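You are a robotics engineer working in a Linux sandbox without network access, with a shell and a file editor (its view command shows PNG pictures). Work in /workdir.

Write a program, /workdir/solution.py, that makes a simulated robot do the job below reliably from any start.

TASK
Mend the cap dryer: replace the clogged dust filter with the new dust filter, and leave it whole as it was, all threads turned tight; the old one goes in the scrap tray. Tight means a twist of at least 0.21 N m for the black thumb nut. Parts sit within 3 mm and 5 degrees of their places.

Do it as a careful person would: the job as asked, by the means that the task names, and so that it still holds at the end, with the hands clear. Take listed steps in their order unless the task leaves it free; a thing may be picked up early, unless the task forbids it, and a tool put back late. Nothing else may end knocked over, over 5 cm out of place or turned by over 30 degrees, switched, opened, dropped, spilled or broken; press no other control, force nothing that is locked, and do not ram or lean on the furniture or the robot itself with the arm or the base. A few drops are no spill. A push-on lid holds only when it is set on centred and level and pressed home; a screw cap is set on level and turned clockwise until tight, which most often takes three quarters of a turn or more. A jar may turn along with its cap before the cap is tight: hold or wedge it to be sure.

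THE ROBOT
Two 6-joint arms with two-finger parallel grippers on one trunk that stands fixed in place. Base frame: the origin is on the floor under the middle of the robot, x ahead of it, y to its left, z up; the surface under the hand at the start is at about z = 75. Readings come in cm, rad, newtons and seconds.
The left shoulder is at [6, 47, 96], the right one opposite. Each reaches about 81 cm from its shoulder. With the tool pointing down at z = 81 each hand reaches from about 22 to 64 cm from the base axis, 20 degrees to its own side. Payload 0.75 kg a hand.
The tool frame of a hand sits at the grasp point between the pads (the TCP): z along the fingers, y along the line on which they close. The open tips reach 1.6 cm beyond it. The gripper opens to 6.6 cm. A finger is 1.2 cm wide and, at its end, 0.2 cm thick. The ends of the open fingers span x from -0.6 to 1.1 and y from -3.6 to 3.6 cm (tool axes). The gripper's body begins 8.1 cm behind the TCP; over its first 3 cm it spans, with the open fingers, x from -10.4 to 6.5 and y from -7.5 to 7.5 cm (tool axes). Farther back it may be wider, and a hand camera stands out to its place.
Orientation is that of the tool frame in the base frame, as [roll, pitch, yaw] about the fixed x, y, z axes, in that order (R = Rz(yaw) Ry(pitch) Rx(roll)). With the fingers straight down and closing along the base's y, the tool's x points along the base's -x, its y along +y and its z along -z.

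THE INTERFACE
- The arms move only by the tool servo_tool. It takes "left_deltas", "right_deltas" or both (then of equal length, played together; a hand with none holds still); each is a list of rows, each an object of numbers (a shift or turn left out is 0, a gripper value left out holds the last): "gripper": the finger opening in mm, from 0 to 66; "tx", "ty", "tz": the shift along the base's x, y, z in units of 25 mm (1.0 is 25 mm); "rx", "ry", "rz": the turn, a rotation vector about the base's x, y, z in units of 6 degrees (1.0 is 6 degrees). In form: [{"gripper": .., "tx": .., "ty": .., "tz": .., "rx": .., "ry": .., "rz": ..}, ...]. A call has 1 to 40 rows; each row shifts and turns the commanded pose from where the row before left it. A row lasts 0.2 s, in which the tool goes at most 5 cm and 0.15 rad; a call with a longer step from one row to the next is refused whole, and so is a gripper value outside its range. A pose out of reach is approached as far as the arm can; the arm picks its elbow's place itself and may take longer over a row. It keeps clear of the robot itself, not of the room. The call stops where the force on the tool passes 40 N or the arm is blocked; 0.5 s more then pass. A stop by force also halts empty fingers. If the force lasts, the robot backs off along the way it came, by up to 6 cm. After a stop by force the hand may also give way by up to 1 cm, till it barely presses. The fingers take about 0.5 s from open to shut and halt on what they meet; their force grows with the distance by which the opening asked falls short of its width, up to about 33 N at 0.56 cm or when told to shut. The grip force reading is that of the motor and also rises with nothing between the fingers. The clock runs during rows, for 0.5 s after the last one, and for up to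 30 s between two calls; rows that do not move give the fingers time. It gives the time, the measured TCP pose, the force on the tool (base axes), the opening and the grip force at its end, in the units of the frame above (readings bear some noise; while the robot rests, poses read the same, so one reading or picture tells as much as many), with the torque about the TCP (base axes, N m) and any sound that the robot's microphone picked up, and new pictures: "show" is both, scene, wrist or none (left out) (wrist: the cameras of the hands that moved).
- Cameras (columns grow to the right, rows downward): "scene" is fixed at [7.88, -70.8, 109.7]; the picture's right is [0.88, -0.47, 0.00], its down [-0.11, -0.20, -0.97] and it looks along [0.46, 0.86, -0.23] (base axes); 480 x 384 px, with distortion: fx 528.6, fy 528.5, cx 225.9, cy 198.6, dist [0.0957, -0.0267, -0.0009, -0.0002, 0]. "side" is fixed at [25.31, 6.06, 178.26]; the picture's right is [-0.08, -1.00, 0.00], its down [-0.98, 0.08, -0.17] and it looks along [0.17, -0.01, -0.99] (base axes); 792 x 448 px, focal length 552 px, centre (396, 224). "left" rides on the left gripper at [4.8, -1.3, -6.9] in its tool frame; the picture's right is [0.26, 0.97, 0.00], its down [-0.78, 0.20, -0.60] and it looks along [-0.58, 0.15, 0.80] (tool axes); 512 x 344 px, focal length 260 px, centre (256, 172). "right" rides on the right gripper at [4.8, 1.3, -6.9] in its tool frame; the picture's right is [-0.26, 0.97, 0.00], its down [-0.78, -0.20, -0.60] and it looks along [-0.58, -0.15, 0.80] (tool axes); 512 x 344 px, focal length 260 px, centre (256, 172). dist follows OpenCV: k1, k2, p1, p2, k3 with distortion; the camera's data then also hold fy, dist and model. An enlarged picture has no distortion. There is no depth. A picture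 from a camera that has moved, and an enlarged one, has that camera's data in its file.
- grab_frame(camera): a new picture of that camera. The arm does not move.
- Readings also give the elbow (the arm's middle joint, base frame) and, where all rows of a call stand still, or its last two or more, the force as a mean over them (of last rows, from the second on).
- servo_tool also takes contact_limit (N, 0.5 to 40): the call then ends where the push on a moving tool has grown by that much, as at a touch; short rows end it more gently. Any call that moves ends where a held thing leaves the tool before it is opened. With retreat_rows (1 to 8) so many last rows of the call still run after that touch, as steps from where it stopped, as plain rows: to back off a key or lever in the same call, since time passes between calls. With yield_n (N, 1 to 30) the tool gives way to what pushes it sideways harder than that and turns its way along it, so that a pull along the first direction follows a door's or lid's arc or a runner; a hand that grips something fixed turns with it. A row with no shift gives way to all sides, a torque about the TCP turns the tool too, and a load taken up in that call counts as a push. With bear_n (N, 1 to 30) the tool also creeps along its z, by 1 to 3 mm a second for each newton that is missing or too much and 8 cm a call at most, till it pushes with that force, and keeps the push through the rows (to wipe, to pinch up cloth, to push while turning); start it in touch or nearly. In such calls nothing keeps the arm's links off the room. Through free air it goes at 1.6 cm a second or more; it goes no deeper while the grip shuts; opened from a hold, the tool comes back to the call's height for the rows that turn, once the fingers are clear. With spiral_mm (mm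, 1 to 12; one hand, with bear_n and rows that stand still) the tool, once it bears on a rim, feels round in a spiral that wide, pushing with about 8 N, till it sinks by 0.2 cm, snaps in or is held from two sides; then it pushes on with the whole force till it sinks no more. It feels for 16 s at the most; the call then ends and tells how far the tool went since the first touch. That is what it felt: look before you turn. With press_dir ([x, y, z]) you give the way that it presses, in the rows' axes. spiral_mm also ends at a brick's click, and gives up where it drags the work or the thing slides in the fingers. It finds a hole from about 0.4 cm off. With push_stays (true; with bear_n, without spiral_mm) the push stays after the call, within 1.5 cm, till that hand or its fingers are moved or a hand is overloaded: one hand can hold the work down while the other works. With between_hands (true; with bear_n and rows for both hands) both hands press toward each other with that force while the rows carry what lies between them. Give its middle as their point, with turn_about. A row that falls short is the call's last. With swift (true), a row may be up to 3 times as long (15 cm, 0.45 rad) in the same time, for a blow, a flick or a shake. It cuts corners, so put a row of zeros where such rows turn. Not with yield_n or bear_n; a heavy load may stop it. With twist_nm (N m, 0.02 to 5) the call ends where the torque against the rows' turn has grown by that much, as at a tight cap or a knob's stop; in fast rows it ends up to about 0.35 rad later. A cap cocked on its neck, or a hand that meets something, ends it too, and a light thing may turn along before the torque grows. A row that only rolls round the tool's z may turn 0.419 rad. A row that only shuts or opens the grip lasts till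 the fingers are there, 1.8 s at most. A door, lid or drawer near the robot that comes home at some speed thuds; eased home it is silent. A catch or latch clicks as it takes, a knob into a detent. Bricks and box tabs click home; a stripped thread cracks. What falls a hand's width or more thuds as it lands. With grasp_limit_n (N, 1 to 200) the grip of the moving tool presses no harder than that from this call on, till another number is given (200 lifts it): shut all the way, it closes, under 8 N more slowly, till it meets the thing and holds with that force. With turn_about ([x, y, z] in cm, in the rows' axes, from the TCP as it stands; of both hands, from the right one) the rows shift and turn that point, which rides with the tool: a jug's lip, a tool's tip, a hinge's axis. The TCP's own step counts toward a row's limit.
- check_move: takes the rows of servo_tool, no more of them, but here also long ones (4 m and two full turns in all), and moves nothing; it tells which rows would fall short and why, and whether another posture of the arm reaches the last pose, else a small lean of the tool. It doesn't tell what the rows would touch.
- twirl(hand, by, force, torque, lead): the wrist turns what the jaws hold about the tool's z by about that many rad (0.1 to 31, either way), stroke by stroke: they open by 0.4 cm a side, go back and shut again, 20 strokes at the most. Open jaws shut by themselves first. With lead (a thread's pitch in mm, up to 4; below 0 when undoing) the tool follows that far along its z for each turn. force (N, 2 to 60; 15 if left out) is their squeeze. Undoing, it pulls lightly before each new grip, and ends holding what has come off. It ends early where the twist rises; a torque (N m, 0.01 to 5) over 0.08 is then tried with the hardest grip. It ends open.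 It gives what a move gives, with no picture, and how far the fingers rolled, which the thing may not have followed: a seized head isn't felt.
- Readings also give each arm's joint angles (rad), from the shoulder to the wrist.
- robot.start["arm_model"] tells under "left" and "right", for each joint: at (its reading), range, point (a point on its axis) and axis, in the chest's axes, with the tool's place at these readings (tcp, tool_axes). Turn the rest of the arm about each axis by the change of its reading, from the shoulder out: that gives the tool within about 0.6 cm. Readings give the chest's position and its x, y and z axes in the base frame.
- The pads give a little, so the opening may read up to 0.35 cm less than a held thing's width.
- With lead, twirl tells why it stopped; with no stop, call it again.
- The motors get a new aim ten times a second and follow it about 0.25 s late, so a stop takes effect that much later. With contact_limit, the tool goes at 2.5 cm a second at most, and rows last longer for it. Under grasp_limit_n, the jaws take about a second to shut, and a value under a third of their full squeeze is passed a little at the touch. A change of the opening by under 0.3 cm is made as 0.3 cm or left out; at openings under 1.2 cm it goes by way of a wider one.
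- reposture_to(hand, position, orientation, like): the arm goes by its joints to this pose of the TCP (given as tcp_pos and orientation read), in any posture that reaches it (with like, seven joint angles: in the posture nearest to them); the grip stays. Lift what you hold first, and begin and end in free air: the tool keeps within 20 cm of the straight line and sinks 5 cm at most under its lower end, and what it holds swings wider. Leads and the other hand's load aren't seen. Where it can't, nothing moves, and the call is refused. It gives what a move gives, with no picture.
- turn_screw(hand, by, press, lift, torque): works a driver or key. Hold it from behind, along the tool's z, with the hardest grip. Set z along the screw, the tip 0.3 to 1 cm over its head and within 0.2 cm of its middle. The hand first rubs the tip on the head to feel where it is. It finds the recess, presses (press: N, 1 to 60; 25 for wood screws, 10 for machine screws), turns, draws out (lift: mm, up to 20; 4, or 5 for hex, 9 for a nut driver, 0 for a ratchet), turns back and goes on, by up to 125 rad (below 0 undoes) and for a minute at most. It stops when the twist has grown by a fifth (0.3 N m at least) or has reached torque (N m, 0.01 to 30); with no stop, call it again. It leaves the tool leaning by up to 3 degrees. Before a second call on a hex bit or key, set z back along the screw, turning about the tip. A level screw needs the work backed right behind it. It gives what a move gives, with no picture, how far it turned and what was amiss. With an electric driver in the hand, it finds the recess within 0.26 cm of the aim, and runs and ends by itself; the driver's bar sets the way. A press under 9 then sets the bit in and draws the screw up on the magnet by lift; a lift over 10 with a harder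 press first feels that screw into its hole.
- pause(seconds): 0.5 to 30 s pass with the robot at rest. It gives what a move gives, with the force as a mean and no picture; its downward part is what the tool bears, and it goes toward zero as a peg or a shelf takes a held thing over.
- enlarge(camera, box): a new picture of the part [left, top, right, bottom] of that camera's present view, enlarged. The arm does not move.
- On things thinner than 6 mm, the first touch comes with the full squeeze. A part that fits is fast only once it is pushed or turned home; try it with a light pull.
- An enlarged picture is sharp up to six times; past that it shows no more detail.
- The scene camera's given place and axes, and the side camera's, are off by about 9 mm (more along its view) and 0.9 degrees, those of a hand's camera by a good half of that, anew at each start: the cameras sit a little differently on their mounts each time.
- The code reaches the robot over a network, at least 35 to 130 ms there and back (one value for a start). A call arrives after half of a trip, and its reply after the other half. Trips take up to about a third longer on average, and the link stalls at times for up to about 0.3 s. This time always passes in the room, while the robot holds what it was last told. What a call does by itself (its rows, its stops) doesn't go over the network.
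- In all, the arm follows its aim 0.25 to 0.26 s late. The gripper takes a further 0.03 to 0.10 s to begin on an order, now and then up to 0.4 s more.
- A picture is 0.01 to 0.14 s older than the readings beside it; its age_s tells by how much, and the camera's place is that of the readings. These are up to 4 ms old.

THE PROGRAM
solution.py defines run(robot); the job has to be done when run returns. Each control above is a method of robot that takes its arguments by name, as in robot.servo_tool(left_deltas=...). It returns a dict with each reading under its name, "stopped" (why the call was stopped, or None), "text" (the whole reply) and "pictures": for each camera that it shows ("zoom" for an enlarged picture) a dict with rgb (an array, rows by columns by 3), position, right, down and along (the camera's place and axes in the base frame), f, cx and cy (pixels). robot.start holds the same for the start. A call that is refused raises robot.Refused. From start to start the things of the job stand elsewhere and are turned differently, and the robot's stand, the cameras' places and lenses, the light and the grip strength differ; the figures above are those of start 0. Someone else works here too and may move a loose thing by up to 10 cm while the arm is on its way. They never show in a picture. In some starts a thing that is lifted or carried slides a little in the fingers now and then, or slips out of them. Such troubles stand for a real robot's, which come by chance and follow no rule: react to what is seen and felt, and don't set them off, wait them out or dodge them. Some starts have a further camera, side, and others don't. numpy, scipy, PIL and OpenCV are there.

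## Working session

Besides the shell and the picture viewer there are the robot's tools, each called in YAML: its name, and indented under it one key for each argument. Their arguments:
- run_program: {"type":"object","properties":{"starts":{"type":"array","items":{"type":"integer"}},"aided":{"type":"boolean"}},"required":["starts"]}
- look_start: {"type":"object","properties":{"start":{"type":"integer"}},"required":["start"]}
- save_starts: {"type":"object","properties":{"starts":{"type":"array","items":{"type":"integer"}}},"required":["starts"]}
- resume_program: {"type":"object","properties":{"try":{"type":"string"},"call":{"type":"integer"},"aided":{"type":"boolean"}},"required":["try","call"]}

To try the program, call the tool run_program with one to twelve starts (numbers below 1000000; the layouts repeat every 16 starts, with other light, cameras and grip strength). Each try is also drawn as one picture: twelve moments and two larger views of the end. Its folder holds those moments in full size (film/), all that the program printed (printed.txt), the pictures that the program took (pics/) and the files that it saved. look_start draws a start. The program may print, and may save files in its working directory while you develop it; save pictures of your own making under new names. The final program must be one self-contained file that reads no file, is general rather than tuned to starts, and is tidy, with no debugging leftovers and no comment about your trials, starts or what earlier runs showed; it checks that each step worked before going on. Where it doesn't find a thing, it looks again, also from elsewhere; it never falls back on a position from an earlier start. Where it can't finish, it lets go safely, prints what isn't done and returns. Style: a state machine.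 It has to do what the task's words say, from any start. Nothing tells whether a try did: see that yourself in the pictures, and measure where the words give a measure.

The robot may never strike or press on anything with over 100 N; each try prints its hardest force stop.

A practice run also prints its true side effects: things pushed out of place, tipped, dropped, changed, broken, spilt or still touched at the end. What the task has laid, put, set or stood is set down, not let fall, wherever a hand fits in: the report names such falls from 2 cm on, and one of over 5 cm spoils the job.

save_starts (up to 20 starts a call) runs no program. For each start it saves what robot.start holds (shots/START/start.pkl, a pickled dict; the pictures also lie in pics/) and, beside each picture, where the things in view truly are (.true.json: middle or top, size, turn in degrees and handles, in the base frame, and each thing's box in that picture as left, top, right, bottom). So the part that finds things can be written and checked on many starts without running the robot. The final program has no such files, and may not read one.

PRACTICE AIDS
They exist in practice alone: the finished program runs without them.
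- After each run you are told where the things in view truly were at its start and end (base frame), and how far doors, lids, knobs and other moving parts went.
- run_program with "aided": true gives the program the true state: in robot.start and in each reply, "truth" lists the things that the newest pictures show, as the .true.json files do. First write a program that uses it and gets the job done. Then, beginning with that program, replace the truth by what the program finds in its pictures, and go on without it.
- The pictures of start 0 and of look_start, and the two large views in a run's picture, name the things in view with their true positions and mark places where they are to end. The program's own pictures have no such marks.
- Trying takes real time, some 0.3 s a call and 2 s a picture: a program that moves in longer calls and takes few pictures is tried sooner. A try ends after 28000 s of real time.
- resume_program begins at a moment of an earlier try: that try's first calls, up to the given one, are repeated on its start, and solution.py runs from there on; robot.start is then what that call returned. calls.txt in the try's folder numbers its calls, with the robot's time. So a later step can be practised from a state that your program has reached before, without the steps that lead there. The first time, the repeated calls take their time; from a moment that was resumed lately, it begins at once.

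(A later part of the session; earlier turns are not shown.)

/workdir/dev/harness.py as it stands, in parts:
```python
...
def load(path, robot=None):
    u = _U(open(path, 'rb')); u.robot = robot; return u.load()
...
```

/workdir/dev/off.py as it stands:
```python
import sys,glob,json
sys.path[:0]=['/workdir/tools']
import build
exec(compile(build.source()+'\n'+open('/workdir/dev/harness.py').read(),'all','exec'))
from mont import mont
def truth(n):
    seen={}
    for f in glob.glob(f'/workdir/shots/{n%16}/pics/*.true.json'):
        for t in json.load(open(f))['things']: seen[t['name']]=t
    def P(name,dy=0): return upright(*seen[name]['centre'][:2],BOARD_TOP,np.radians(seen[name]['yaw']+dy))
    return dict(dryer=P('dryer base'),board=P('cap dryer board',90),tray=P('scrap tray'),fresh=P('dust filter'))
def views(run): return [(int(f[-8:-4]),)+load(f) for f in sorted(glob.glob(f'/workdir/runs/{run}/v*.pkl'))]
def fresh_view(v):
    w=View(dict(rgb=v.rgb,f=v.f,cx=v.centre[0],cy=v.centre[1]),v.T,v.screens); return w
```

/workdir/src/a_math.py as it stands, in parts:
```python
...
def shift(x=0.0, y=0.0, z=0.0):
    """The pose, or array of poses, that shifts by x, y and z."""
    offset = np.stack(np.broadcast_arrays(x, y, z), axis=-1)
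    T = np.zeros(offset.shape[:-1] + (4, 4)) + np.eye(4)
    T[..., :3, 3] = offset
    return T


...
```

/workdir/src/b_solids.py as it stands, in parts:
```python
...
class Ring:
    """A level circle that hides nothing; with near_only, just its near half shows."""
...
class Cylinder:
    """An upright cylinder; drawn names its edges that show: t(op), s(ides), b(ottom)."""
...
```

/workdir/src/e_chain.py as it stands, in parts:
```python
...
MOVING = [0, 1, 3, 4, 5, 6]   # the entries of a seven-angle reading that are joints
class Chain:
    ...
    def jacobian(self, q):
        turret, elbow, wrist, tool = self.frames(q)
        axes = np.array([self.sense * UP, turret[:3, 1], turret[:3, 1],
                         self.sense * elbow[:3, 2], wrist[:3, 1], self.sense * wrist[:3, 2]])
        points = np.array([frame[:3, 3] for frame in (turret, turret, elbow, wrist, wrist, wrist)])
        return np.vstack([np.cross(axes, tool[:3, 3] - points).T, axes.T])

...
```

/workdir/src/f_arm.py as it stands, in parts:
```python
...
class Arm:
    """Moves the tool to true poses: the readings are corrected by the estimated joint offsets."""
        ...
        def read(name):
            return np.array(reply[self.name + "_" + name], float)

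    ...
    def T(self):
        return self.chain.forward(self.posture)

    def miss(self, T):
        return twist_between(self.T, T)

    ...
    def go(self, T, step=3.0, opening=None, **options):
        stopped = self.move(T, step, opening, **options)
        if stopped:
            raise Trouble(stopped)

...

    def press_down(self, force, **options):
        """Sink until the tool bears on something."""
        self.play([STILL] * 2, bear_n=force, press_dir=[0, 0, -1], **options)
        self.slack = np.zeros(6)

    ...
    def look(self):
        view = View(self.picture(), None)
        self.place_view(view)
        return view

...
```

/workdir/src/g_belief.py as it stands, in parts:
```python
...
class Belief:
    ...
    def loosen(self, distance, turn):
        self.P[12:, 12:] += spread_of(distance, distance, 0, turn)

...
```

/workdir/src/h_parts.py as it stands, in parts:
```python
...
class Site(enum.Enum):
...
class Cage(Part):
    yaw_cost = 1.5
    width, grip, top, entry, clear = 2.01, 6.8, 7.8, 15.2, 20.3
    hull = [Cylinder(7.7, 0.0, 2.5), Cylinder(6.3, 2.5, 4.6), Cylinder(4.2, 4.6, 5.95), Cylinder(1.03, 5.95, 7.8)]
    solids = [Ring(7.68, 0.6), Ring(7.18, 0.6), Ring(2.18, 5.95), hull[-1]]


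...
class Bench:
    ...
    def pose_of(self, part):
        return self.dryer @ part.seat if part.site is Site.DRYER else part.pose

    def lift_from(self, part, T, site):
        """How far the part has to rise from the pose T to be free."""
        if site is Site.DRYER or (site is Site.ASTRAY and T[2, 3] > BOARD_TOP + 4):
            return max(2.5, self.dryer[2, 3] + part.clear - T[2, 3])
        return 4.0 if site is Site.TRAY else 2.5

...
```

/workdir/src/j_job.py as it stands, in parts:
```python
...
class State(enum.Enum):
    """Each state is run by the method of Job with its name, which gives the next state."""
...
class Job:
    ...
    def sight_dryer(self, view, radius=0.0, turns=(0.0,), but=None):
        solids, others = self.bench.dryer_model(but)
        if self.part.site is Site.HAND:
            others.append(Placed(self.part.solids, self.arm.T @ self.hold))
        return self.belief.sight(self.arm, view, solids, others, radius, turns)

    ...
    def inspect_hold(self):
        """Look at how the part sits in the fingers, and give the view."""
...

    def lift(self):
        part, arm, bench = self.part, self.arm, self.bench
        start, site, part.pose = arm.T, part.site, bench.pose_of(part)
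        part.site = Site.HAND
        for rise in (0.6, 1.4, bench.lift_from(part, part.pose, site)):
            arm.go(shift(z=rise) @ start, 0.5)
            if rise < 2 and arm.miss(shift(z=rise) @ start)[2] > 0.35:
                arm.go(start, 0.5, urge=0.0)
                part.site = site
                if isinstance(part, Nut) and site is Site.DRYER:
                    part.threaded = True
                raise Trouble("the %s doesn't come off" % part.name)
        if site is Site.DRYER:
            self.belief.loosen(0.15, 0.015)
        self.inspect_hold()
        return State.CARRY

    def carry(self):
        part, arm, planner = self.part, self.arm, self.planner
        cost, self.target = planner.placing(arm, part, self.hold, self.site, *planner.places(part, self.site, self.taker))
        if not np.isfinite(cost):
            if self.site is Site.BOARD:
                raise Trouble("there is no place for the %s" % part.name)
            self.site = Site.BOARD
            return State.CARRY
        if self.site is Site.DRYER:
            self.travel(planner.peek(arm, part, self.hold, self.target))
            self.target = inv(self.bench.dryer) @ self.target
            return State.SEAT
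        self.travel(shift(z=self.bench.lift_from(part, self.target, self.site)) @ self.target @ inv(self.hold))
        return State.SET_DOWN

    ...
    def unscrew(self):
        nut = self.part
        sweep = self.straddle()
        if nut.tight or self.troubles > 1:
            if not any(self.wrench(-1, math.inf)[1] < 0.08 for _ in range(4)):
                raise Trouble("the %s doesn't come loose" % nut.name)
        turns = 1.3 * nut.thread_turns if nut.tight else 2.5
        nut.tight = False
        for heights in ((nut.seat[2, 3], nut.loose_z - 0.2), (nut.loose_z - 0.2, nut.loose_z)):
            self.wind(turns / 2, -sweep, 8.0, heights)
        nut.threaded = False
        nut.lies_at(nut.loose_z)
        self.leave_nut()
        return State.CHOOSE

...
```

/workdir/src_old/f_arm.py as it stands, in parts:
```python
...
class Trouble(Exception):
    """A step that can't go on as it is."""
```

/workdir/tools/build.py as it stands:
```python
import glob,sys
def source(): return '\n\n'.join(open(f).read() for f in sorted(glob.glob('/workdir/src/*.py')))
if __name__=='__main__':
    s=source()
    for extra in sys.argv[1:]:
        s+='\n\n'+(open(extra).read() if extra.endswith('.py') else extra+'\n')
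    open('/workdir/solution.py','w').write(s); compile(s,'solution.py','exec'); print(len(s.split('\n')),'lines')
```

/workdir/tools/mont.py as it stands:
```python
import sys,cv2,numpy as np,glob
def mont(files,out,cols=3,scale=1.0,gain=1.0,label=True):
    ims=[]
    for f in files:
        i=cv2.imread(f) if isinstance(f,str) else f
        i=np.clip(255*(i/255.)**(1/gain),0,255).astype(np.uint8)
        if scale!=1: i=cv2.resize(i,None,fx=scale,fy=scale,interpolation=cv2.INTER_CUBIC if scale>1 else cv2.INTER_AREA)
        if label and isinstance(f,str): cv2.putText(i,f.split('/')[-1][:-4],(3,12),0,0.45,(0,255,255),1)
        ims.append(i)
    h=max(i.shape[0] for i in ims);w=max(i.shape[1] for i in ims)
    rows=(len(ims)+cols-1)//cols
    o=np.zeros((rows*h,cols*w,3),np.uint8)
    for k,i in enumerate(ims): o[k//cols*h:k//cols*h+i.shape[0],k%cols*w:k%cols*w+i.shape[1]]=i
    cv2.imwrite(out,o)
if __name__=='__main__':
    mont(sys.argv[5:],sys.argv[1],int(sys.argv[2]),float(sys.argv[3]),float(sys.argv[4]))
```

```bash
cd /workdir; cat > dev/tau.py <<'E'
exec(open('/workdir/dev/off.py').read())
import re,types
def rows(run):
    out=[]
    for l in open(f'/workdir/runs/{run}/rows.txt'):
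        m=re.match(r'(\d+) (\S+) (\w) (\d+) \[(.*?)\](.*?)\| (\[.*?\]) F (\[.*?\]) M (\[.*?\]) w (\S+) q (\[.*?\]) ?(.*)',l)
        out.append(dict(n=int(m[1]),t=float(m[2]),side=m[3],k=int(m[4]),d=np.array(m[5].split(),float),opt=m[6].strip(),p=np.array(eval(m[7])),F=np.array(eval(m[8])),M=np.array(eval(m[9])),w=float(m[10]),q=np.array(eval(m[11]))[MOVING],stop=m[12]))
    return out
start=pickle.load(open('/workdir/shots/4/start.pkl','rb')); A={s[0]:Arm(types.SimpleNamespace(start=start),s) for s in ('left','right')}
if __name__=='__main__':
  for r in rows(sys.argv[1]):
    if int(sys.argv[2])<=r['n']<=int(sys.argv[3]):
        J=A[r['side']].chain.jacobian(r['q']); J[:3]/=100
        tau=J.T@np.r_[r['F'],r['M']]
        print(r['n'],r['k'],r['d'][:3],r['opt'][:40],r['p'],'F',r['F'],'tau',tau,'lever',J[2,1:3],r['w'],r['stop'][:30])
E
python3 dev/tau.py 028_start4 28 70
```

```text
28 1 [ 0.1  -0.27 -2.58] 66.0 [ 41.91  -9.96 105.2 ] F [11.1 16.8  3.2] tau [ 1.87  0.36 -3.56 -0.23 -3.91 -0.02] lever [-0.51 -0.3 ] 6.6 
29 1 [0. 0. 0.]  [ 41.9   -9.99 105.15] F [ 9.3 16.1  5.6] tau [ 2.25 -0.96 -4.04 -0.26 -3.54 -0.01] lever [-0.51 -0.3 ] 6.6 
31 25 [-14.04 -32.03   4.45]  [ 28.12 -42.01 111.11] F [6.3 2.8 4.4] tau [ 0.3  -0.23 -2.61  0.1  -1.69  0.02] lever [-0.23 -0.31] 6.6 
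32 13 [  6.33 -32.87  -8.76] 36.1 [ 34.16   9.89 101.45] F [-7.4  8.9 -4. ] tau [0.24 0.97 3.25 0.07 2.05 0.01] lever [-0.47 -0.3 ] 3.6 
33 1 [0. 0. 0.]  [ 34.19   9.86 101.46] F [-7.   9.9 -4.2] tau [-0.19  1.01  3.39 -0.09  2.13  0.01] lever [-0.47 -0.3 ] 3.6 
35 2 [ 0.05  0.27 -0.82]  [34.32  9.82 99.86] F [  8.6 -10.8   2.2] tau [-0.2  -0.24 -3.43 -0.05 -2.51  0.05] lever [-0.47 -0.3 ] 3.6 
36 1 [0. 0. 0.]  [34.32  9.84 99.85] F [  8.6 -12.1   2.5] tau [ 0.19 -0.33 -3.73  0.15 -2.69  0.03] lever [-0.47 -0.3 ] 3.6 
38 2 [-0.07  0.01 -1.71]  [34.28  9.99 99.32] F [0.3 0.4 2.5] tau [-0.21 -1.2  -0.75 -0.2  -0.01 -0.01] lever [-0.47 -0.3 ] 3.6 
39 1 [-0.06 -0.08 -0.2 ]  [34.25 10.   99.21] F [ 0.9 -2.7  2.9] tau [ 0.42 -0.94 -1.16  0.06 -0.22 -0.  ] lever [-0.47 -0.3 ] 3.6 
40 4 [-0.06 -0.05 -1.95] {'contact_limit': 20} [34.29  9.94 97.35] F [ 1.2 -0.8  3.9] tau [-0.23 -1.51 -1.2  -0.16  0.01  0.  ] lever [-0.47 -0.3 ] 3.6 
41 1 [0. 0. 0.]  [34.28  9.94 97.33] F [-0.4 -2.4  4.4] tau [ 0.84 -1.74 -1.43  0.24 -0.06 -0.02] lever [-0.47 -0.3 ] 3.6 
43 1 [-0.05 -0.02  0.01]  [34.25  9.93 97.24] F [ 1.3 -0.4  2.3] tau [-0.35 -0.81 -0.7  -0.24  0.03 -0.03] lever [-0.47 -0.3 ] 3.6 
44 1 [0. 0. 0.] 0.0 {'grasp_limit_n': 40.0} [34.26  9.91 97.16] F [ 5.1 -5.5  7.3] tau [-0.36 -2.93 -3.61 -0.12 -1.11  0.01] lever [-0.47 -0.3 ] 2.01 
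45 2 [0.11 0.02 1.69]  [34.13 10.03 97.18] F [ 0.5 -2.6 -5.7] tau [ 0.55  2.4   0.83  0.34 -0.75  0.01] lever [-0.46 -0.3 ] 2.01 
46 1 [ 0.1  -0.13 -0.71]  [34.25  9.91 97.25] F [ 0.7  0.2 -1.1] tau [-0.32  0.59  0.34 -0.05  0.03 -0.  ] lever [-0.47 -0.3 ] 2.01 
47 1 [0. 0. 0.] 36.1 {'grasp_limit_n': 40.0} [34.24  9.9  97.32] F [-4.3  5.6 -4.2] tau [ 0.06  1.58  2.69 -0.04  1.14 -0.03] lever [-0.47 -0.3 ] 3.63 
48 6 [-0.04  0.03  3.86] {'contact_limit': 20} [ 34.31   9.85 100.45] F [ 0.8 -2.1 -4.6] tau [ 0.32  2.01  0.69  0.08 -0.66 -0.01] lever [-0.47 -0.3 ] 3.63 
49 8 [-3.02  1.36  1.91] 66.0 [ 31.3   11.17 103.58] F [-6.4 12.8 -5. ] tau [-0.87  0.84  3.25  0.28  2.2  -0.01] lever [-0.43 -0.24] 6.6 
50 1 [0. 0. 0.]  [ 31.31  11.17 103.66] F [-6.  11.9 -5.6] tau [-0.77  1.15  3.2   0.33  1.95 -0.02] lever [-0.43 -0.24] 6.6 
52 8 [ 2.92 -1.02 -0.02] 36.1 [ 34.36   9.91 102.6 ] F [  9.5 -12.5   3.1] tau [-0.01 -0.14 -3.65 -0.2  -2.86  0.01] lever [-0.47 -0.3 ] 3.6 
53 1 [0. 0. 0.]  [ 34.34   9.87 102.61] F [  9.9 -13.2   3. ] tau [ 0.05 -0.07 -3.8  -0.15 -3.06 -0.  ] lever [-0.47 -0.3 ] 3.6 
55 3 [-0.07 -0.02 -2.97]  [34.13 10.02 99.87] F [  7.1 -10.3   1.1] tau [ 0.25  0.22 -2.84 -0.01 -2.26  0.01] lever [-0.46 -0.3 ] 3.6 
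56 1 [0. 0. 0.]  [34.16 10.05 99.88] F [ 5.7 -8.3  0.9] tau [ 0.21  0.11 -2.35 -0.   -1.87  0.01] lever [-0.46 -0.3 ] 3.6 
58 2 [ 0.13 -0.18 -1.45]  [34.18  9.98 99.53] F [ 1.4 -2.1  2.7] tau [ 0.03 -0.92 -1.14 -0.06 -0.27  0.03] lever [-0.47 -0.3 ] 3.6 
59 1 [ 0.07 -0.08 -0.4 ]  [34.24  9.94 98.84] F [-4.4  6.  -1.9] tau [-0.05  0.52  2.11  0.05  1.33 -0.01] lever [-0.47 -0.3 ] 3.6 
60 4 [ 0.02  0.06 -1.75] {'contact_limit': 20} [34.27  9.87 97.47] F [ 1.3 -1.3  4.3] tau [-0.12 -1.7  -1.45 -0.06 -0.09 -0.01] lever [-0.47 -0.3 ] 3.6 
61 1 [0. 0. 0.]  [34.26  9.88 97.45] F [ 0.6 -0.7  3.8] tau [-0.05 -1.48 -1.08 -0.    0.09  0.02] lever [-0.47 -0.3 ] 3.6 
63 1 [ 0.02  0.06 -0.06]  [34.28  9.93 97.23] F [ 1.5 -2.3  3.3] tau [ 0.07 -1.22 -1.37  0.09 -0.27  0.01] lever [-0.47 -0.3 ] 3.6 
64 1 [0. 0. 0.] 0.0 {'grasp_limit_n': 40.0} [34.3   9.91 97.12] F [ 2.5 -5.9  7.2] tau [ 0.7  -2.89 -3.27  0.32 -0.86  0.03] lever [-0.47 -0.3 ] 2.01 
65 2 [ 0.04 -0.    1.52]  [34.24 10.08 97.3 ] F [ 0.2 -0.2 -5.5] tau [-0.03  2.45  1.45  0.01 -0.17  0.01] lever [-0.46 -0.3 ] 2.01 
66 1 [ 0.09 -0.13 -0.87]  [34.34  9.91 97.34] F [ 2.9 -3.6  1.3] tau [-0.08 -0.23 -1.19 -0.01 -0.61  0.02] lever [-0.47 -0.3 ] 2.01 
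67 1 [0. 0. 0.] 36.1 {'grasp_limit_n': 40.0} [34.35  9.9  97.33] F [ 1.  -1.7  1. ] tau [ 0.09 -0.24 -0.57 -0.09 -0.19  0.01] lever [-0.47 -0.3 ] 3.63 
68 6 [0.   0.02 3.86] {'contact_limit': 20} [ 34.49   9.85 100.18] F [ 1.  -1.4 -6. ] tau [ 0.02  2.62  1.18 -0.05 -0.59  0.02] lever [-0.47 -0.3 ] 3.63 
69 8 [-3.12  1.41  2.18] 66.0 [ 31.33  11.21 103.55] F [-6.3 11.7 -4.1] tau [-0.62  0.56  2.88  0.3   2.07 -0.03] lever [-0.43 -0.24] 6.6 
70 1 [0. 0. 0.]  [ 31.36  11.22 103.57] F [-1.7  5.7 -2.3] tau [-0.78  0.37  1.3   0.02  0.77 -0.03] lever [-0.43 -0.24] 6.6 
```

```bash
cd /workdir; python3 - <<'E'
p='src/h_parts.py'; s=open(p).read()
s=s.replace("solids = [Ring(7.68, 0.6), Ring(7.18, 0.6), Ring(2.18, 5.95), hull[-1]]","solids = [Ring(7.68, 0.6), Ring(7.18, 0.6), Cylinder(2.18, 5.5, 5.95, drawn=\"t\"), hull[-1]]")
open(p,'w').write(s)
p='src/j_job.py'; s=open(p).read()
a=s.index("    def lift(self):"); b=s.index("    def carry(self):")
s=s[:a]+'''    def lift(self):
        part, arm, bench = self.part, self.arm, self.bench
        start, site, part.pose = arm.T, part.site, bench.pose_of(part)
        part.site, on_stud = Site.HAND, isinstance(part, Nut) and site is Site.DRYER
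        free = arm.pull(shift(z=0.8) @ start, 2 if on_stud else 4)
        if free and on_stud:
            arm.go(shift(z=1.4) @ start, 0.5)
            free = self.sight_dryer(arm.look())
        if not free:
            arm.go(start, 0.5)
            part.site = site
            if on_stud:
                part.threaded = True
            raise Trouble("the %s doesn't come off" % part.name)
        arm.go(shift(z=bench.lift_from(part, part.pose, site)) @ start, 0.5)
        if site is Site.DRYER:
            self.belief.loosen(0.15, 0.015)
        self.inspect_hold()
        return State.CARRY

'''+s[b:]
s=s.replace("turns = 1.3 * nut.thread_turns","turns = 1.45 * nut.thread_turns")
open(p,'w').write(s)
p='src/f_arm.py'; s=open(p).read()
s=s.replace('''    def press_down(self''','''    def pull(self, T, tries):
        """Rise to T, a little harder with each try. Gives whether the tool came along."""
        for _ in range(tries):
            self.go(T, 0.5)
            if self.miss(T)[2] < 0.45:
                return True
        return False

    def press_down(self''')
open(p,'w').write(s)
E
python3 tools/build.py dev/harness.py "RESUME='/workdir/runs/028_start4/s0030.pkl'" "STOP=lambda j: j.troubles>1"; grep -n "" runs/028_start4/calls.txt | sed -n 28,33p | cut -c1-150
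```

```text
1895 lines
28:28 54.0 s servo_tool
29:29 54.7 s servo_tool
30:30 54.8 s grab_frame
31:31 78.1 s servo_tool
32:32 81.5 s servo_tool
33:33 82.3 s servo_tool
```

resume_program:
  try: "028_start4"
  call: 30
  aided: true

```text
start 4: the program ran to its end; ended at 1049 s after 436 calls; force stops 0; side effects: dryer filter old is still touched; picture: runs/029_start4/film.png
truly, at the start (base frame, cm): dryer base middle [34.0, 10.4, 81.5], turned -103.0 degrees; dust filter middle [29.4, 32.5, 77.0], turned 156.0 degrees; air hood middle [34.0, 10.4, 88.0], turned -103.0 degrees; dome cage middle [34.0, 10.4, 93.1], turned -103.0 degrees; black thumb nut middle [35.9, 18.4, 82.5], turned -103.0 degrees; black thumb nut middle [32.2, 2.4, 82.5], turned -103.0 degrees; dryer scrap top [46.4, -11.9, 76.2], turned -90.0 degrees; cap dryer board middle [36.6, 12.6, 75.4], turned -90.0 degrees; scrap tray middle [46.4, -11.9, 77.0], turned -90.0 degrees; cap dryer leaflet middle [70.8, 7.0, 88.3], turned -91.0 degrees; box lid middle [51.3, 60.8, 85.0], turned -88.0 degrees
truly, at the end (base frame, cm): dryer base middle [34.1, 10.2, 81.5], turned -103.0 degrees; dust filter middle [29.7, 32.5, 77.0], turned 156.0 degrees; charcoal filter middle [24.8, -5.3, 76.8], turned 122.0 degrees; filter guard middle [24.7, 22.9, 76.6], turned -105.0 degrees; air hood middle [47.9, 8.1, 82.5], turned 105.0 degrees; dome cage middle [44.1, 34.6, 79.7], turned 90.0 degrees; black thumb nut middle [47.9, 21.3, 76.5], turned 29.0 degrees; black thumb nut middle [23.8, 13.7, 76.5], turned 78.0 degrees; clogged dust filter middle [47.0, -11.7, 81.7], turned -165.0 degrees; dryer scrap top [46.8, -11.9, 76.2], turned -90.0 degrees; scrap tray middle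 [46.8, -11.9, 77.0], turned -90.0 degrees; cap brush middle [45.9, -32.8, 76.6], turned -62.0 degrees; cap dryer board middle [36.9, 12.7, 75.4], turned -90.0 degrees; cap dryer leaflet middle [70.8, 7.0, 88.3], turned -91.0 degrees; sponge middle [64.0, -38.5, 76.6]; box lid middle [51.3, 60.8, 85.0], turned -88.0 degrees
truly, parts that move: lint roller roll turns from 0 (shut) to 360 (open) degrees: 0 at the start, 0 to 0 on the way, 0 at the end
460 t=1042 real=753 RECOVER clogged dust filter !!!!!! the tray isn't where it was
466 t=1049 real=761 RECOVER clogged dust filter !!!!!! the tray isn't where it was
    466 inspect_hold 0.92/203 [-0. -0.  0.] [-0.1 -0.  -0. ] at [ 46.83 -11.77  80.58] tilt 0.6 0.6s
466 t=1049 real=761 RECOVER clogged dust filter !!!!!! the tray isn't where it was
```

```bash
cd /workdir/runs/029_start4; cut -c1-190 log.txt | sed 's/ off \[.*//' 
```

```text
30 t=55 real=0 CHOOSE dome cage [([34.0, 10.4, 93.1], -103.0, 0), ([34.0, 10.4, 81.5], -103.0, 0)]
30 t=55 real=0 PLAN dome cage 
31 t=62 real=4 APPROACH dome cage left -> BOARD lean 0
    34 sight ok 0.59/130 tool rel [-0.01 -0.04 -0.04] [-0.1 -0.1 -0.2] dryer [33.9  10.28 75.83] 77.4
    37 sight ok 0.62/130 tool rel [ 0. -0.  0.] [-0.1 -0.   0. ] dryer [33.91 10.28 75.83] 77.4
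37 t=70 real=11 GRASP dome cage 
    41 sight ok 0.58/116 tool rel [ 0.01 -0.   -0.  ] [-0. -0.  0.] dryer [33.91 10.29 75.83] 77.4
45 t=81 real=18 LIFT dome cage 
    49 inspect_hold 0.57/110 [ 0.06 -0.03  0.02] [-0.1 -0.2  0. ] at [34.08 10.1  96.45] tilt 0.5 0.6s
    49 inspect_hold 0.42/76 [ 0.21 -0.9  -0.58] [-4.9 -0.2  0.6] at [33.92 10.23 95.94] tilt 3.8 0.6s
    49 inspect_hold 0.56/108 [-0.25  0.98 -0.05] [8.  2.4 0.1] at [34.08 10.1  96.45] tilt 0.5 0.6s
    49 inspect_hold 0.43/78 [ 0.51 -1.86 -0.83] [-12.9  -2.7   0.6] at [33.91 10.26 95.95] tilt 3.9 0.4s
    49 inspect_hold 0.45/82 [-0.52  1.92 -0.8 ] [18.1  5.8  0.1] at [34.12 10.05 95.93] tilt 1.5 0.4s
    49 inspect_hold 0.31/56 [-0.38 -0.47 -0.31] [-0.5  1.5  6.9] at [32.65 12.88 97.04] tilt 28.5 0.7s
    49 inspect_hold 0.20/40 [-0.67  2.45 -0.56] [18.8  4.8  1.5] at [34.36  9.33 96.69] tilt 9.7 0.5s
49 t=86 real=25 CARRY dome cage 
52 t=101 real=33 SET_DOWN dome cage 
    54 inspect_hold 0.66/126 [ 0.01 -0.   -0.05] [-0.1  0.   0. ] at [43.27 34.72 78.08] tilt 0.7 0.6s
    bear 2.0 None t: 105.0
    pressed [-0.02 -0.03 -0.19] [ 0.2 -0.   0.1] part in dryer [25.83 -4.16  0.57] F [ 1.7 -0.5  3.7] 1.0s
56 t=105 real=36 RELEASE dome cage 
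    61 find_loose 0.73/151 [ 0.01 -0.05  0.01] [ 0.2  0.1 -0. ] at [43.63 34.53 75.81] tilt 0.2 0.7s
61 t=109 real=39 CHOOSE dome cage [([43.8, 34.5, 79.7], 90.0, 0), ([34.0, 10.4, 81.5], -103.0, 0)]
61 t=109 real=39 CHOOSE first thumb nut [([35.9, 18.4, 82.5], -103.0, 0), ([32.2, 2.4, 82.5], -103.0, 0), ([34.0, 10.4, 81.5], -103.0, 0)]
61 t=109 real=39 UNSCREW first thumb nut 
    strokes left lean 8 sweep 0.84
    66 sight ok 0.78/122 tool rel [0.1  0.01 0.12] [ 0.2 -0.1 -0.2] dryer [33.87 10.29 75.83] 77.4
    69 sight ok 0.71/110 tool rel [ 0.01  0.02 -0.03] [ 0. -0.  0.] dryer [33.88 10.29 75.81] 77.4
    wrench (-1, inf) [0.14 0.09]
    wrench (-1, inf) [0.11 0.1 ]
    wrench (-1, inf) [0.1  0.06]
    ! call 136 stopped in row 4 (left hand): the held thing left the tool; the commanded pose is now the measured one []
163 t=434 real=285 CHOOSE first thumb nut [([36.0, 18.0, 82.5], -103.0, 0), ([32.2, 2.1, 83.1], 153.0, 0), ([34.1, 10.0, 81.5], -103.0, 0)]
163 t=434 real=285 PLAN first thumb nut 
163 t=434 real=286 APPROACH first thumb nut left -> BOARD lean 0
    166 sight ok 0.85/121 tool rel [0.28 0.09 0.03] [ 0.2 -0.1  0.5] dryer [33.9  10.07 75.81] 77.1
    169 sight ok 0.77/115 tool rel [ 0.04 -0.01 -0.02] [-0.   0.  -0.1] dryer [33.88 10.05 75.79] 77.3
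169 t=442 real=294 GRASP first thumb nut 
    174 sight ok 0.76/111 tool rel [ 0.    0.02 -0.01] [-0.  -0.  -0.1] dryer [33.9  10.04 75.78] 77.3
178 t=452 real=300 LIFT first thumb nut 
    182 sight ok 0.82/66 tool rel [ 0.01  0.   -0.  ] [-0.  0. -0.] dryer [33.91 10.03 75.78] 77.3
    185 inspect_hold 0.88/68 [-0.09  0.    0.05] [ 0.4  0.2 -0. ] at [32.17  1.94 85.51] tilt 0.2 0.3s
185 t=458 real=306 CARRY first thumb nut 
188 t=466 real=312 SET_DOWN first thumb nut 
    190 inspect_hold 0.96/70 [-0.01  0.   -0.01] [-0.1  0.7 -0. ] at [23.06 13.97 78.26] tilt 1.3 0.3s
    bear 2.0 None t: 469.8
    pressed [ 0.   -0.03 -0.24] [ 0. -0.  0.] part in dryer [ 1.31 11.09  0.46] F [ 0.8 -1.   4.5] 0.9s
192 t=470 real=315 RELEASE first thumb nut 
    197 find_loose 0.95/70 [0.04 0.06 0.02] [-0.3  0.4  0. ] at [23.42 13.8  75.82] tilt 0.5 0.4s
197 t=474 real=318 CHOOSE first thumb nut [([36.0, 18.0, 82.5], -103.0, 0), ([23.7, 13.7, 76.5], 78.0, 0), ([34.1, 10.0, 81.5], -103.0, 0)]
197 t=474 real=318 CHOOSE second thumb nut [([36.0, 18.0, 82.5], -103.0, 0), ([23.7, 13.7, 76.5], 78.0, 0), ([34.1, 10.0, 81.5], -103.0, 0)]
197 t=474 real=318 UNSCREW second thumb nut 
    strokes left lean 11 sweep 0.84
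    202 sight ok 0.80/124 tool rel [-0.13 -0.08 -0.01] [-0.5  0.1  0.4] dryer [33.92 10.11 75.8 ] 76.8
    205 sight ok 0.80/126 tool rel [-0.01  0.02 -0.02] [-0.1 -0.   0. ] dryer [33.96 10.11 75.8 ] 76.6
    wrench (-1, inf) [0.2  0.17]
    wrench (-1, inf) [0.26 0.1 ]
    wrench (-1, inf) [0.19 0.1 ]
    wrench (-1, inf) [0.09 0.07]
315 t=829 real=575 CHOOSE second thumb nut [([36.0, 18.2, 83.1], -1.0, 0), ([23.8, 13.7, 76.5], 78.0, 0), ([34.1, 10.2, 81.5], -103.0, 0)]
315 t=829 real=575 PLAN second thumb nut 
315 t=829 real=575 APPROACH second thumb nut left -> BOARD lean 5
    320 sight ok 0.82/168 tool rel [-0.09  0.14 -0.07] [-0.3  0.2 -0.2] dryer [34.17 10.08 75.8 ] 76.8
    323 sight ok 0.80/159 tool rel [ 0.01 -0.04 -0.01] [ 0.1 -0.  -0.1] dryer [34.15 10.07 75.81] 76.9
323 t=842 real=585 GRASP second thumb nut 
    327 sight ok 0.84/148 tool rel [ 0.   -0.01  0.01] [-0.  -0.  -0.1] dryer [34.12 10.08 75.82] 77.0
329 t=849 real=593 LIFT second thumb nut 
    333 sight ok 0.84/108 tool rel [ 0.01 -0.01 -0.  ] [-0. -0. -0.] dryer [34.13 10.08 75.82] 77.0
    336 inspect_hold 0.90/65 [ 0.02  0.03 -0.01] [-0.3 -0.4  0. ] at [36.   18.   85.28] tilt 0.5 0.3s
336 t=855 real=600 CARRY second thumb nut 
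339 t=861 real=604 SET_DOWN second thumb nut 
    341 inspect_hold 0.89/62 [ 0.03 -0.01 -0.03] [-0.1 -0.1 -0. ] at [48.09 21.2  78.48] tilt 0.5 0.3s
    bear 2.0 None t: 864.3
    pressed [-0.02  0.02 -0.17] [ 0. -0.  0.] part in dryer [ 13.92 -11.     0.56] F [ 0.6 -0.1  4. ] 0.9s
343 t=864 real=608 RELEASE second thumb nut 
    348 find_loose 0.91/68 [-0.01  0.01 -0.06] [ 0.2 -0.8  0. ] at [47.97 21.18 75.74] tilt 0.8 0.4s
348 t=868 real=611 CHOOSE second thumb nut [([47.9, 21.3, 76.5], 29.0, 0), ([23.8, 13.7, 76.5], 78.0, 0), ([34.1, 10.2, 81.5], -103.0, 0)]
348 t=868 real=611 CHOOSE air hood [([34.2, 10.2, 88.0], -103.0, 0), ([34.1, 10.2, 81.5], -103.0, 0)]
348 t=868 real=611 PLAN air hood 
348 t=868 real=618 APPROACH air hood left -> BOARD lean 10
    352 sight ok 0.80/213 tool rel [0.03 0.2  0.08] [-0.1 -0.2 -0.1] dryer [34.26 10.02 75.84] 77.5
    355 sight ok 0.75/178 tool rel [-0.04  0.    0.01] [0.  0.1 0. ] dryer [34.24 10.02 75.85] 77.5
355 t=885 real=627 GRASP air hood 
    359 sight ok 0.78/181 tool rel [ 0.02 -0.03 -0.  ] [ 0.1 -0.   0.1] dryer [34.2  10.04 75.86] 77.4
360 t=893 real=634 LIFT air hood 
    365 inspect_hold 0.86/178 [0.01 0.06 0.05] [-0.1 -0.  -0.3] at [34.25  9.96 88.95] tilt 0.2 0.5s
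365 t=899 real=642 CARRY air hood 
368 t=912 real=652 SET_DOWN air hood 
    370 inspect_hold 0.88/182 [-0.   -0.01  0.02] [-0. -0. -0.] at [47.75  8.01 78.63] tilt 0.2 0.5s
    bear 2.0 None t: 915.5
    pressed [ 0.01  0.07 -0.22] [0.2 0.2 0. ] part in dryer [  0.94 -13.81   0.21] F [-7.7  6.6  0.6] 1.0s
372 t=916 real=656 RELEASE air hood 
    377 find_loose 0.95/181 [ 0.01 -0.06  0.12] [-0.2 -0.7 -0. ] at [47.89  7.89 75.92] tilt 0.7 0.9s
377 t=920 real=661 CHOOSE air hood [([47.9, 8.1, 82.5], 105.0, 0), ([34.1, 10.2, 81.5], -103.0, 0)]
377 t=920 real=661 CHOOSE filter guard [([34.1, 10.3, 86.6], -103.0, 0), ([34.1, 10.2, 81.5], -103.0, 0)]
377 t=920 real=661 PLAN filter guard 
377 t=920 real=662 APPROACH filter guard left -> BOARD lean 0
    381 sight ok 1.00/55 tool rel [ 0.05 -0.05 -0.05] [-0.  -0.1  0.1] dryer [34.18 10.03 75.86] 77.4
    384 sight ok 1.00/57 tool rel [-0.01 -0.04 -0.02] [0.  0.  0.1] dryer [34.16 10.02 75.87] 77.4
384 t=933 real=670 GRASP filter guard 
    388 sight ok 1.00/54 tool rel [-0.01 -0.02  0.  ] [ 0.  0. -0.] dryer [34.15 10.03 75.88] 77.3
390 t=940 real=674 LIFT filter guard 
    394 inspect_hold 0.80/183 [0.06 0.   0.02] [0.  0.1 0. ] at [34.09 10.1  88.85] tilt 0.5 0.5s
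394 t=943 real=678 CARRY filter guard 
397 t=950 real=683 SET_DOWN filter guard 
    399 inspect_hold 0.74/168 [-0.01 -0.   -0.01] [-0.1  0.1  0. ] at [24.58 22.96 77.99] tilt 0.3 0.5s
    bear 2.0 None t: 953.8
    pressed [-0.01 -0.01 -0.19] [ 0. -0.  0.] part in dryer [10.26 12.1   0.47] F [-2.1  0.9  3.6] 1.0s
401 t=954 real=686 RELEASE filter guard 
    406 find_loose 0.80/178 [0.03 0.   0.01] [ 0.2 -0.1 -0. ] at [24.63 22.7  75.81] tilt 0.3 0.6s
406 t=958 real=689 CHOOSE filter guard [([24.7, 22.9, 76.6], -105.0, 0), ([34.1, 10.2, 81.5], -103.0, 0)]
406 t=958 real=689 CHOOSE charcoal filter [([34.1, 10.3, 84.8], -103.0, 0), ([34.1, 10.2, 81.5], -103.0, 0)]
406 t=958 real=689 PLAN charcoal filter 
406 t=958 real=693 APPROACH charcoal filter left -> BOARD lean 0
    409 sight ok 1.00/71 tool rel [0.04 0.01 0.03] [0. 0. 0.] dryer [34.15 10.   75.88] 77.3
    412 sight ok 1.00/70 tool rel [-0.    0.   -0.02] [-0.  0. -0.] dryer [34.16 10.   75.88] 77.3
412 t=968 real=699 GRASP charcoal filter 
    417 sight ok 1.00/66 tool rel [-0.01 -0.03 -0.01] [ 0.1 -0.   0. ] dryer [34.13 10.   75.89] 77.4
419 t=976 real=704 LIFT charcoal filter 
    423 inspect_hold 0.92/207 [-0.02  0.06 -0.02] [ 0.1  0.  -0. ] at [34.13 10.02 88.78] tilt 0.1 0.5s
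423 t=980 real=710 CARRY charcoal filter 
426 t=990 real=716 SET_DOWN charcoal filter 
    428 inspect_hold 0.89/200 [-0.  0. -0.] [0.1 0.1 0. ] at [24.94 -5.44 78.51] tilt 0.1 0.6s
    bear 2.0 None t: 994.0
    pressed [-0.09 -0.03 -0.21] [ 0. -0.  0.] part in dryer [-17.22   5.83   0.5 ] F [ 0.7 -0.1  2.8] 1.0s
430 t=994 real=719 RELEASE charcoal filter 
    435 find_loose 0.98/201 [ 0.06 -0.05  0.13] [-0.4 -0.5 -0. ] at [24.74 -5.58 75.93] tilt 0.6 0.8s
435 t=998 real=723 CHOOSE charcoal filter [([24.8, -5.3, 76.8], 122.0, 0), ([34.1, 10.2, 81.5], -103.0, 0)]
435 t=998 real=723 CHOOSE clogged dust filter [([34.2, 10.2, 82.5], -103.0, 0), ([34.1, 10.2, 81.5], -103.0, 0)]
435 t=998 real=723 PLAN clogged dust filter 
437 t=1010 real=727 APPROACH clogged dust filter right -> TRAY lean 20
    440 sight ok 0.88/75 tool rel [-0.22 -0.04 -0.07] [0.1 0.1 0. ] dryer [34.15 10.16 75.89] 77.2
    443 sight ok 0.91/77 tool rel [-0.04 -0.   -0.02] [ 0.1 -0.1  0. ] dryer [34.16 10.22 75.89] 77.0
443 t=1019 real=735 GRASP clogged dust filter 
    448 sight ok 0.81/76 tool rel [-0.04 -0.01  0.01] [ 0. -0. -0.] dryer [34.16 10.22 75.88] 77.0
451 t=1028 real=740 LIFT clogged dust filter 
    455 inspect_hold 0.91/200 [-0.06 -0.01  0.07] [-0.2  0.   0. ] at [34.22 10.41 88.56] tilt 0.8 0.6s
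455 t=1033 real=745 CARRY clogged dust filter 
458 t=1041 real=751 SET_DOWN clogged dust filter 
    460 inspect_hold 0.92/202 [-0.01  0.    0.01] [0.  0.1 0. ] at [ 46.61 -12.19  80.4 ] tilt 0.2 0.5s
460 t=1042 real=753 RECOVER clogged dust filter !!!!!! the tray isn't where it was
    463 inspect_hold 0.92/201 [ 0.  0. -0.] [ 0. -0. -0.] at [ 46.39 -12.37  81.63] tilt 0.7 0.6s
463 t=1045 real=756 CARRY clogged dust filter 
464 t=1048 real=759 SET_DOWN clogged dust filter 
    466 inspect_hold 0.92/203 [-0. -0.  0.] [-0.1 -0.  -0. ] at [ 46.83 -11.77  80.58] tilt 0.6 0.6s
466 t=1049 real=761 RECOVER clogged dust filter !!!!!! the tray isn't where it was
```

```bash
cd /workdir; python3 dev/tau.py 029_start4 70 125 | cut -c1-200; grep -E "^(120|121|122|123|124) " runs/029_start4/rows.txt | cut -c1-120
```

```text
70 2 [ 0.02 -0.06 -0.7 ]  [32.16  1.89 85.1 ] F [-1.1  3.9  2.6] tau [-0.59 -0.67  0.67 -0.1   1.1   0.03] lever [-0.52 -0.27] 3.89 
71 3 [ 0.03 -0.   -1.23] {'contact_limit': 20} [32.18  1.79 83.86] F [-1.6  1.6  2.8] tau [ 0.31 -0.93  0.14 -0.01  0.75 -0.03] lever [-0.52 -0.27] 3.89 
72 4 [-0.07 -0.37 -0.16]  [32.05  1.6  83.51] F [-6.1 13.6  0.9] tau [-0.7   1.08  3.77 -0.16  2.66 -0.03] lever [-0.52 -0.27] 3.89 
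73 1 [ 0.23 -0.24  1.35]  [32.14  1.58 83.49] F [ 3.8 -6.1 -3. ] tau [-0.19  0.84 -1.12  0.   -1.31  0.03] lever [-0.52 -0.27] 3.89 
74 1 [0.08 0.01 0.3 ]  [32.22  1.57 83.59] F [ 2.  -2.  -4.7] tau [-0.42  1.86  0.2   0.02 -0.89  0.06] lever [-0.52 -0.27] 3.89 
75 2 [0. 0. 0.]  [32.25  1.55 83.66] F [ 1.1 -2.6 -4.8] tau [ 0.21  2.    0.3   0.23 -0.83 -0.02] lever [-0.52 -0.27] 3.89 
76 1 [0. 0. 0.] 0.0 {'grasp_limit_n': 40.0} [32.2   1.54 83.68] F [ 6.3 -9.1 -0.3] tau [-0.49 -0.91 -2.8  -0.14 -1.9  -0.05] lever [-0.52 -0.27] 2.57 
77 1 [0. 0. 0.]  [32.2   1.57 83.69] F [ 5.1 -9.5 -1. ] tau [ 0.27 -0.68 -2.72  0.12 -2.06 -0.14] lever [-0.52 -0.27] 2.57 
78 1 [0. 0. 0.]  [32.21  1.58 83.72] F [  7.3 -14.2  -0.8] tau [ 0.44 -0.91 -3.76  0.3  -2.58 -0.17] lever [-0.52 -0.27] 2.57 
79 1 [0. 0. 0.]  [32.21  1.58 83.74] F [ 3.4 -6.5  0.3] tau [ 0.23 -0.67 -1.81  0.37 -1.09 -0.17] lever [-0.52 -0.27] 2.57 
80 1 [0. 0. 0.]  [32.19  1.58 83.76] F [ 2.2 -1.7 -0.7] tau [-0.5   0.   -0.59  0.32 -0.59 -0.1 ] lever [-0.52 -0.27] 2.57 
81 1 [0. 0. 0.]  [32.16  1.58 83.79] F [ 0.4  0.6 -0.8] tau [-0.26  0.39  0.24  0.35 -0.05 -0.12] lever [-0.52 -0.27] 2.54 
82 1 [0. 0. 0.]  [32.15  1.59 83.81] F [ 0.8 -0.8 -0.9] tau [-0.07  0.34 -0.07  0.52 -0.27 -0.14] lever [-0.52 -0.27] 2.54 
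83 1 [0. 0. 0.]  [32.13  1.59 83.83] F [ 1.8 -1.1  0.2] tau [-0.43 -0.33 -0.57  0.31 -0.39 -0.16] lever [-0.52 -0.27] 2.54 
84 1 [0. 0. 0.]  [32.13  1.64 83.9 ] F [-1.   2.7 -0.6] tau [-0.29  0.81  1.13  0.38  0.7  -0.02] lever [-0.52 -0.27] 2.57 
85 1 [0. 0. 0.]  [32.16  1.65 83.91] F [ 3.6 -5.7 -0.2] tau [-0.13 -0.37 -1.53  0.46 -1.03 -0.13] lever [-0.52 -0.27] 2.54 
86 1 [0. 0. 0.] 38.0 {'grasp_limit_n': 40.0} [32.3   1.7  83.94] F [ 0.8 -3.1 -2.8] tau [ 0.37  1.36  0.12  0.28 -0.41  0.03] lever [-0.52 -0.27] 3.76 
87 6 [-0.13 -0.11 -0.44]  [32.07  1.31 84.01] F [ 2.1 -3.9 -1.6] tau [ 0.06  0.52 -0.63 -0.1  -0.7  -0.01] lever [-0.53 -0.27] 3.76 
88 1 [ 0.19  0.27 -0.27]  [32.35  1.46 83.84] F [  6.  -10.4   0. ] tau [-0.05 -1.21 -3.2  -0.11 -2.12  0.02] lever [-0.53 -0.27] 3.76 
89 1 [-0.18  0.12 -0.17]  [32.34  1.52 83.83] F [ 2.8 -5.5 -0.4] tau [ 0.17 -0.7  -1.83  0.07 -1.39  0.02] lever [-0.52 -0.27] 3.76 
90 2 [0. 0. 0.]  [32.29  1.57 83.85] F [ 1.  -3.6 -0.2] tau [ 0.51 -0.55 -1.21  0.22 -0.95 -0.  ] lever [-0.52 -0.27] 3.76 
91 1 [0. 0. 0.] 0.0 {'grasp_limit_n': 40.0} [32.29  1.57 83.85] F [  5.  -10.1   1.7] tau [ 0.35 -1.95 -3.39 -0.01 -1.9  -0.01] lever [-0.52 -0.27] 2.71 
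92 1 [0. 0. 0.]  [32.29  1.57 83.85] F [ 0.7 -1.4  0.6] tau [ 0.1  -0.49 -0.59  0.49 -0.31 -0.1 ] lever [-0.52 -0.27] 2.71 
93 1 [0. 0. 0.]  [32.31  1.58 83.86] F [ 1.2 -1.3  0.9] tau [-0.15 -0.68 -0.73  0.38 -0.34 -0.1 ] lever [-0.52 -0.27] 2.71 
94 1 [0. 0. 0.]  [32.32  1.58 83.86] F [-0.7  2.8 -0.4] tau [-0.33  0.36  0.73  0.44  0.33 -0.12] lever [-0.52 -0.27] 2.71 
95 1 [0. 0. 0.]  [32.33  1.59 83.87] F [ 0.9 -0.1 -0.3] tau [-0.31 -0.01 -0.17  0.37 -0.24 -0.11] lever [-0.52 -0.27] 2.71 
96 1 [0. 0. 0.]  [32.33  1.59 83.88] F [-5.3 11.   0.6] tau [-0.41  0.85  3.03  0.4   2.1  -0.08] lever [-0.52 -0.27] 2.71 
97 1 [0. 0. 0.]  [32.32  1.6  83.89] F [-4.2  8.4  1.5] tau [-0.17  0.07  2.01  0.47  1.58 -0.14] lever [-0.52 -0.27] 2.71 
98 1 [0. 0. 0.]  [32.32  1.61 83.91] F [-2.5  7.5  0.6] tau [-0.74  0.45  1.9   0.38  1.36 -0.14] lever [-0.52 -0.27] 2.71 
99 1 [0. 0. 0.]  [32.34  1.61 83.91] F [ 4.  -5.7 -0.9] tau [-0.34 -0.12 -1.5   0.51 -1.17 -0.07] lever [-0.52 -0.27] 2.71 
100 1 [0. 0. 0.]  [32.35  1.63 83.91] F [ 3.5 -3.1 -0.2] tau [-0.71 -0.31 -1.09  0.16 -0.78 -0.12] lever [-0.52 -0.27] 2.71 
101 1 [0. 0. 0.] 38.0 {'grasp_limit_n': 40.0} [32.16  1.59 83.93] F [-4.9  9.4 -0.9] tau [-0.22  1.48  3.02  0.21  1.83  0.02] lever [-0.52 -0.27] 3.83 
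102 6 [ 0.01 -0.01 -0.22]  [32.19  1.47 83.9 ] F [-2.2  3.9 -0.1] tau [ 0.03  0.4   1.12 -0.04  0.69 -0.02] lever [-0.52 -0.27] 3.83 
103 2 [0. 0. 0.]  [32.22  1.49 83.89] F [ 1.4 -3.1  1. ] tau [ 0.17 -0.98 -1.29  0.04 -0.7   0.01] lever [-0.52 -0.27] 3.83 
104 1 [0. 0. 0.] 0.0 {'grasp_limit_n': 40.0} [32.24  1.52 83.89] F [ 2.2 -1.8  0. ] tau [-0.56 -0.22 -0.65 -0.01 -0.42 -0.  ] lever [-0.52 -0.27] 2.61 
105 1 [0. 0. 0.]  [32.25  1.52 83.88] F [ 0.6 -1.2  1.4] tau [ 0.1  -0.45 -0.31  0.15  0.19 -0.13] lever [-0.52 -0.27] 2.61 
106 1 [0. 0. 0.]  [32.27  1.52 83.88] F [0.  0.3 1.2] tau [-0.06 -0.25  0.1   0.41  0.4  -0.1 ] lever [-0.52 -0.27] 2.61 
107 1 [0. 0. 0.]  [32.28  1.53 83.89] F [ 3.5 -4.9  1.4] tau [-0.28 -0.94 -1.57  0.24 -0.65 -0.13] lever [-0.52 -0.27] 2.61 
108 1 [0. 0. 0.]  [32.3   1.51 83.88] F [ 3.5 -6.3  2.1] tau [ 0.09 -1.46 -2.12  0.38 -0.9  -0.13] lever [-0.52 -0.27] 2.61 
109 1 [0. 0. 0.]  [32.31  1.52 83.88] F [-1.6  4.5  0.8] tau [-0.37  0.1   1.09  0.25  0.88 -0.12] lever [-0.52 -0.27] 2.61 
110 1 [0. 0. 0.]  [32.33  1.53 83.88] F [ 1.6 -1.6  1.9] tau [-0.28 -0.78 -0.65  0.25  0.07 -0.12] lever [-0.52 -0.27] 2.61 
111 1 [0. 0. 0.]  [32.34  1.53 83.88] F [ 1.8 -2.3  1.8] tau [-0.22 -0.82 -0.84  0.31 -0.08 -0.09] lever [-0.52 -0.27] 2.61 
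112 1 [0. 0. 0.]  [32.35  1.55 83.9 ] F [-4.1 11.6 -1.2] tau [-1.16  1.93  3.64  0.2   2.21 -0.06] lever [-0.52 -0.27] 2.57 
113 1 [0. 0. 0.]  [32.37  1.59 83.9 ] F [ 2.9 -6.7  2.8] tau [ 0.44 -1.92 -2.41  0.47 -0.99 -0.09] lever [-0.52 -0.27] 2.57 
114 1 [0. 0. 0.] 38.0 {'grasp_limit_n': 40.0} [32.35  1.59 83.91] F [-3.3  7.1 -0.1] tau [-0.36  0.72  2.    0.1   1.28  0.01] lever [-0.52 -0.27] 3.76 
115 7 [-0.08  0.27 -0.17]  [32.19  1.8  83.36] F [ 5.2 -9.2 -0.6] tau [ 0.03 -0.77 -2.67 -0.26 -1.84  0.01] lever [-0.52 -0.26] 3.76 
116 30 [0. 0. 0.] 38.0 {'grasp_limit_n': 8.0} [32.08  1.79 83.57] F [ 3.4 -6.5  1. ] tau [ 0.18 -1.29 -2.26 -0.16 -1.3  -0.03] lever [-0.52 -0.27] 3.83 
117 1 [0.14 0.02 0.1 ]  [32.09  1.82 83.47] F [ 4.1 -9.4  0.6] tau [ 0.56 -1.35 -2.91  0.13 -1.78  0.  ] lever [-0.52 -0.27] 3.83 
118 30 [0. 0. 0.] 38.0 {'grasp_limit_n': 8.0} [32.46  1.94 83.65] F [ 3.4 -5.6  1. ] tau [-0.11 -1.05 -1.89 -0.07 -0.99  0.02] lever [-0.52 -0.27] 3.86 
119 1 [-0.18 -0.07  0.01]  [32.45  1.9  83.63] F [ 6.5 -8.   1.8] tau [-0.85 -1.86 -3.09 -0.64 -1.62  0.01] lever [-0.52 -0.27] 3.86 
120 30 [0. 0. 0.] 38.0 {'grasp_limit_n': 8.0} [32.07  1.67 83.7 ] F [ 2.9 -5.5  1.7] tau [ 0.07 -1.43 -2.03 -0.21 -0.97  0.03] lever [-0.52 -0.27] 3.83 
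121 1 [ 0.09  0.11 -0.  ]  [32.14  1.81 83.49] F [ 4.6 -9.5 -0.7] tau [ 0.42 -0.67 -2.61 -0.06 -1.83 -0.04] lever [-0.52 -0.27] 3.83 
122 30 [0. 0. 0.] 38.0 {'grasp_limit_n': 8.0} [32.11  1.81 83.58] F [ 1.1 -3.1 -0.5] tau [ 0.33 -0.06 -0.73  0.   -0.57 -0.02] lever [-0.52 -0.26] 3.83 
123 1 [-0.01  0.05  0.1 ]  [32.01  2.   83.62] F [-4.   8.6 -1.4] tau [-0.32  1.6   2.83 -0.07  1.54 -0.08] lever [-0.52 -0.26] 3.83 
124 30 [0. 0. 0.] 38.0 {'grasp_limit_n': 8.0} [32.14  1.93 83.66] F [-1.6  5.3 -0.7] tau [-0.66  0.77  1.5  -0.15  0.81  0.03] lever [-0.52 -0.26] 3.83 
125 1 [ 0.03 -0.1  -0.03]  [32.16  1.84 83.53] F [ 4.6 -9.7 -1.3] tau [ 0.45 -0.4  -2.52 -0.02 -1.89 -0.02] lever [-0.52 -0.26] 3.83 
120 222.2 l 30 [ 0.  0.  0.  0. -0.  0.] 38.0 {'grasp_limit_n': 8.0} | [32.07, 1.67, 83.7] F [2.9, -5.5, 1.7] M [0.26, -
121 222.9 l 1 [ 0.09  0.11 -0.    0.1   0.04  0.1 ]   | [32.14, 1.81, 83.49] F [4.6, -9.5, -0.7] M [0.27, 0.09, -0.01] w
122 232.7 l 30 [ 0.  0.  0.  0. -0.  0.] 38.0 {'grasp_limit_n': 8.0} | [32.11, 1.81, 83.58] F [1.1, -3.1, -0.5] M [0.11,
123 233.5 l 1 [-0.01  0.05  0.1   0.17  0.06  0.24]   | [32.01, 2.0, 83.62] F [-4.0, 8.6, -1.4] M [-0.24, -0.19, -0.12] 
124 243.8 l 30 [ 0.  0.  0.  0.  0. -0.] 38.0 {'grasp_limit_n': 8.0} | [32.14, 1.93, 83.66] F [-1.6, 5.3, -0.7] M [-0.23
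```

```bash
cd /workdir; rm -f v/m.png; python3 tools/mont.py v/m.png 3 0.7 1 runs/029_start4/o00{49,54,69}.jpg runs/029_start4/o0{205,365,394,448,460,466}.jpg
```

```text
(no output)
```

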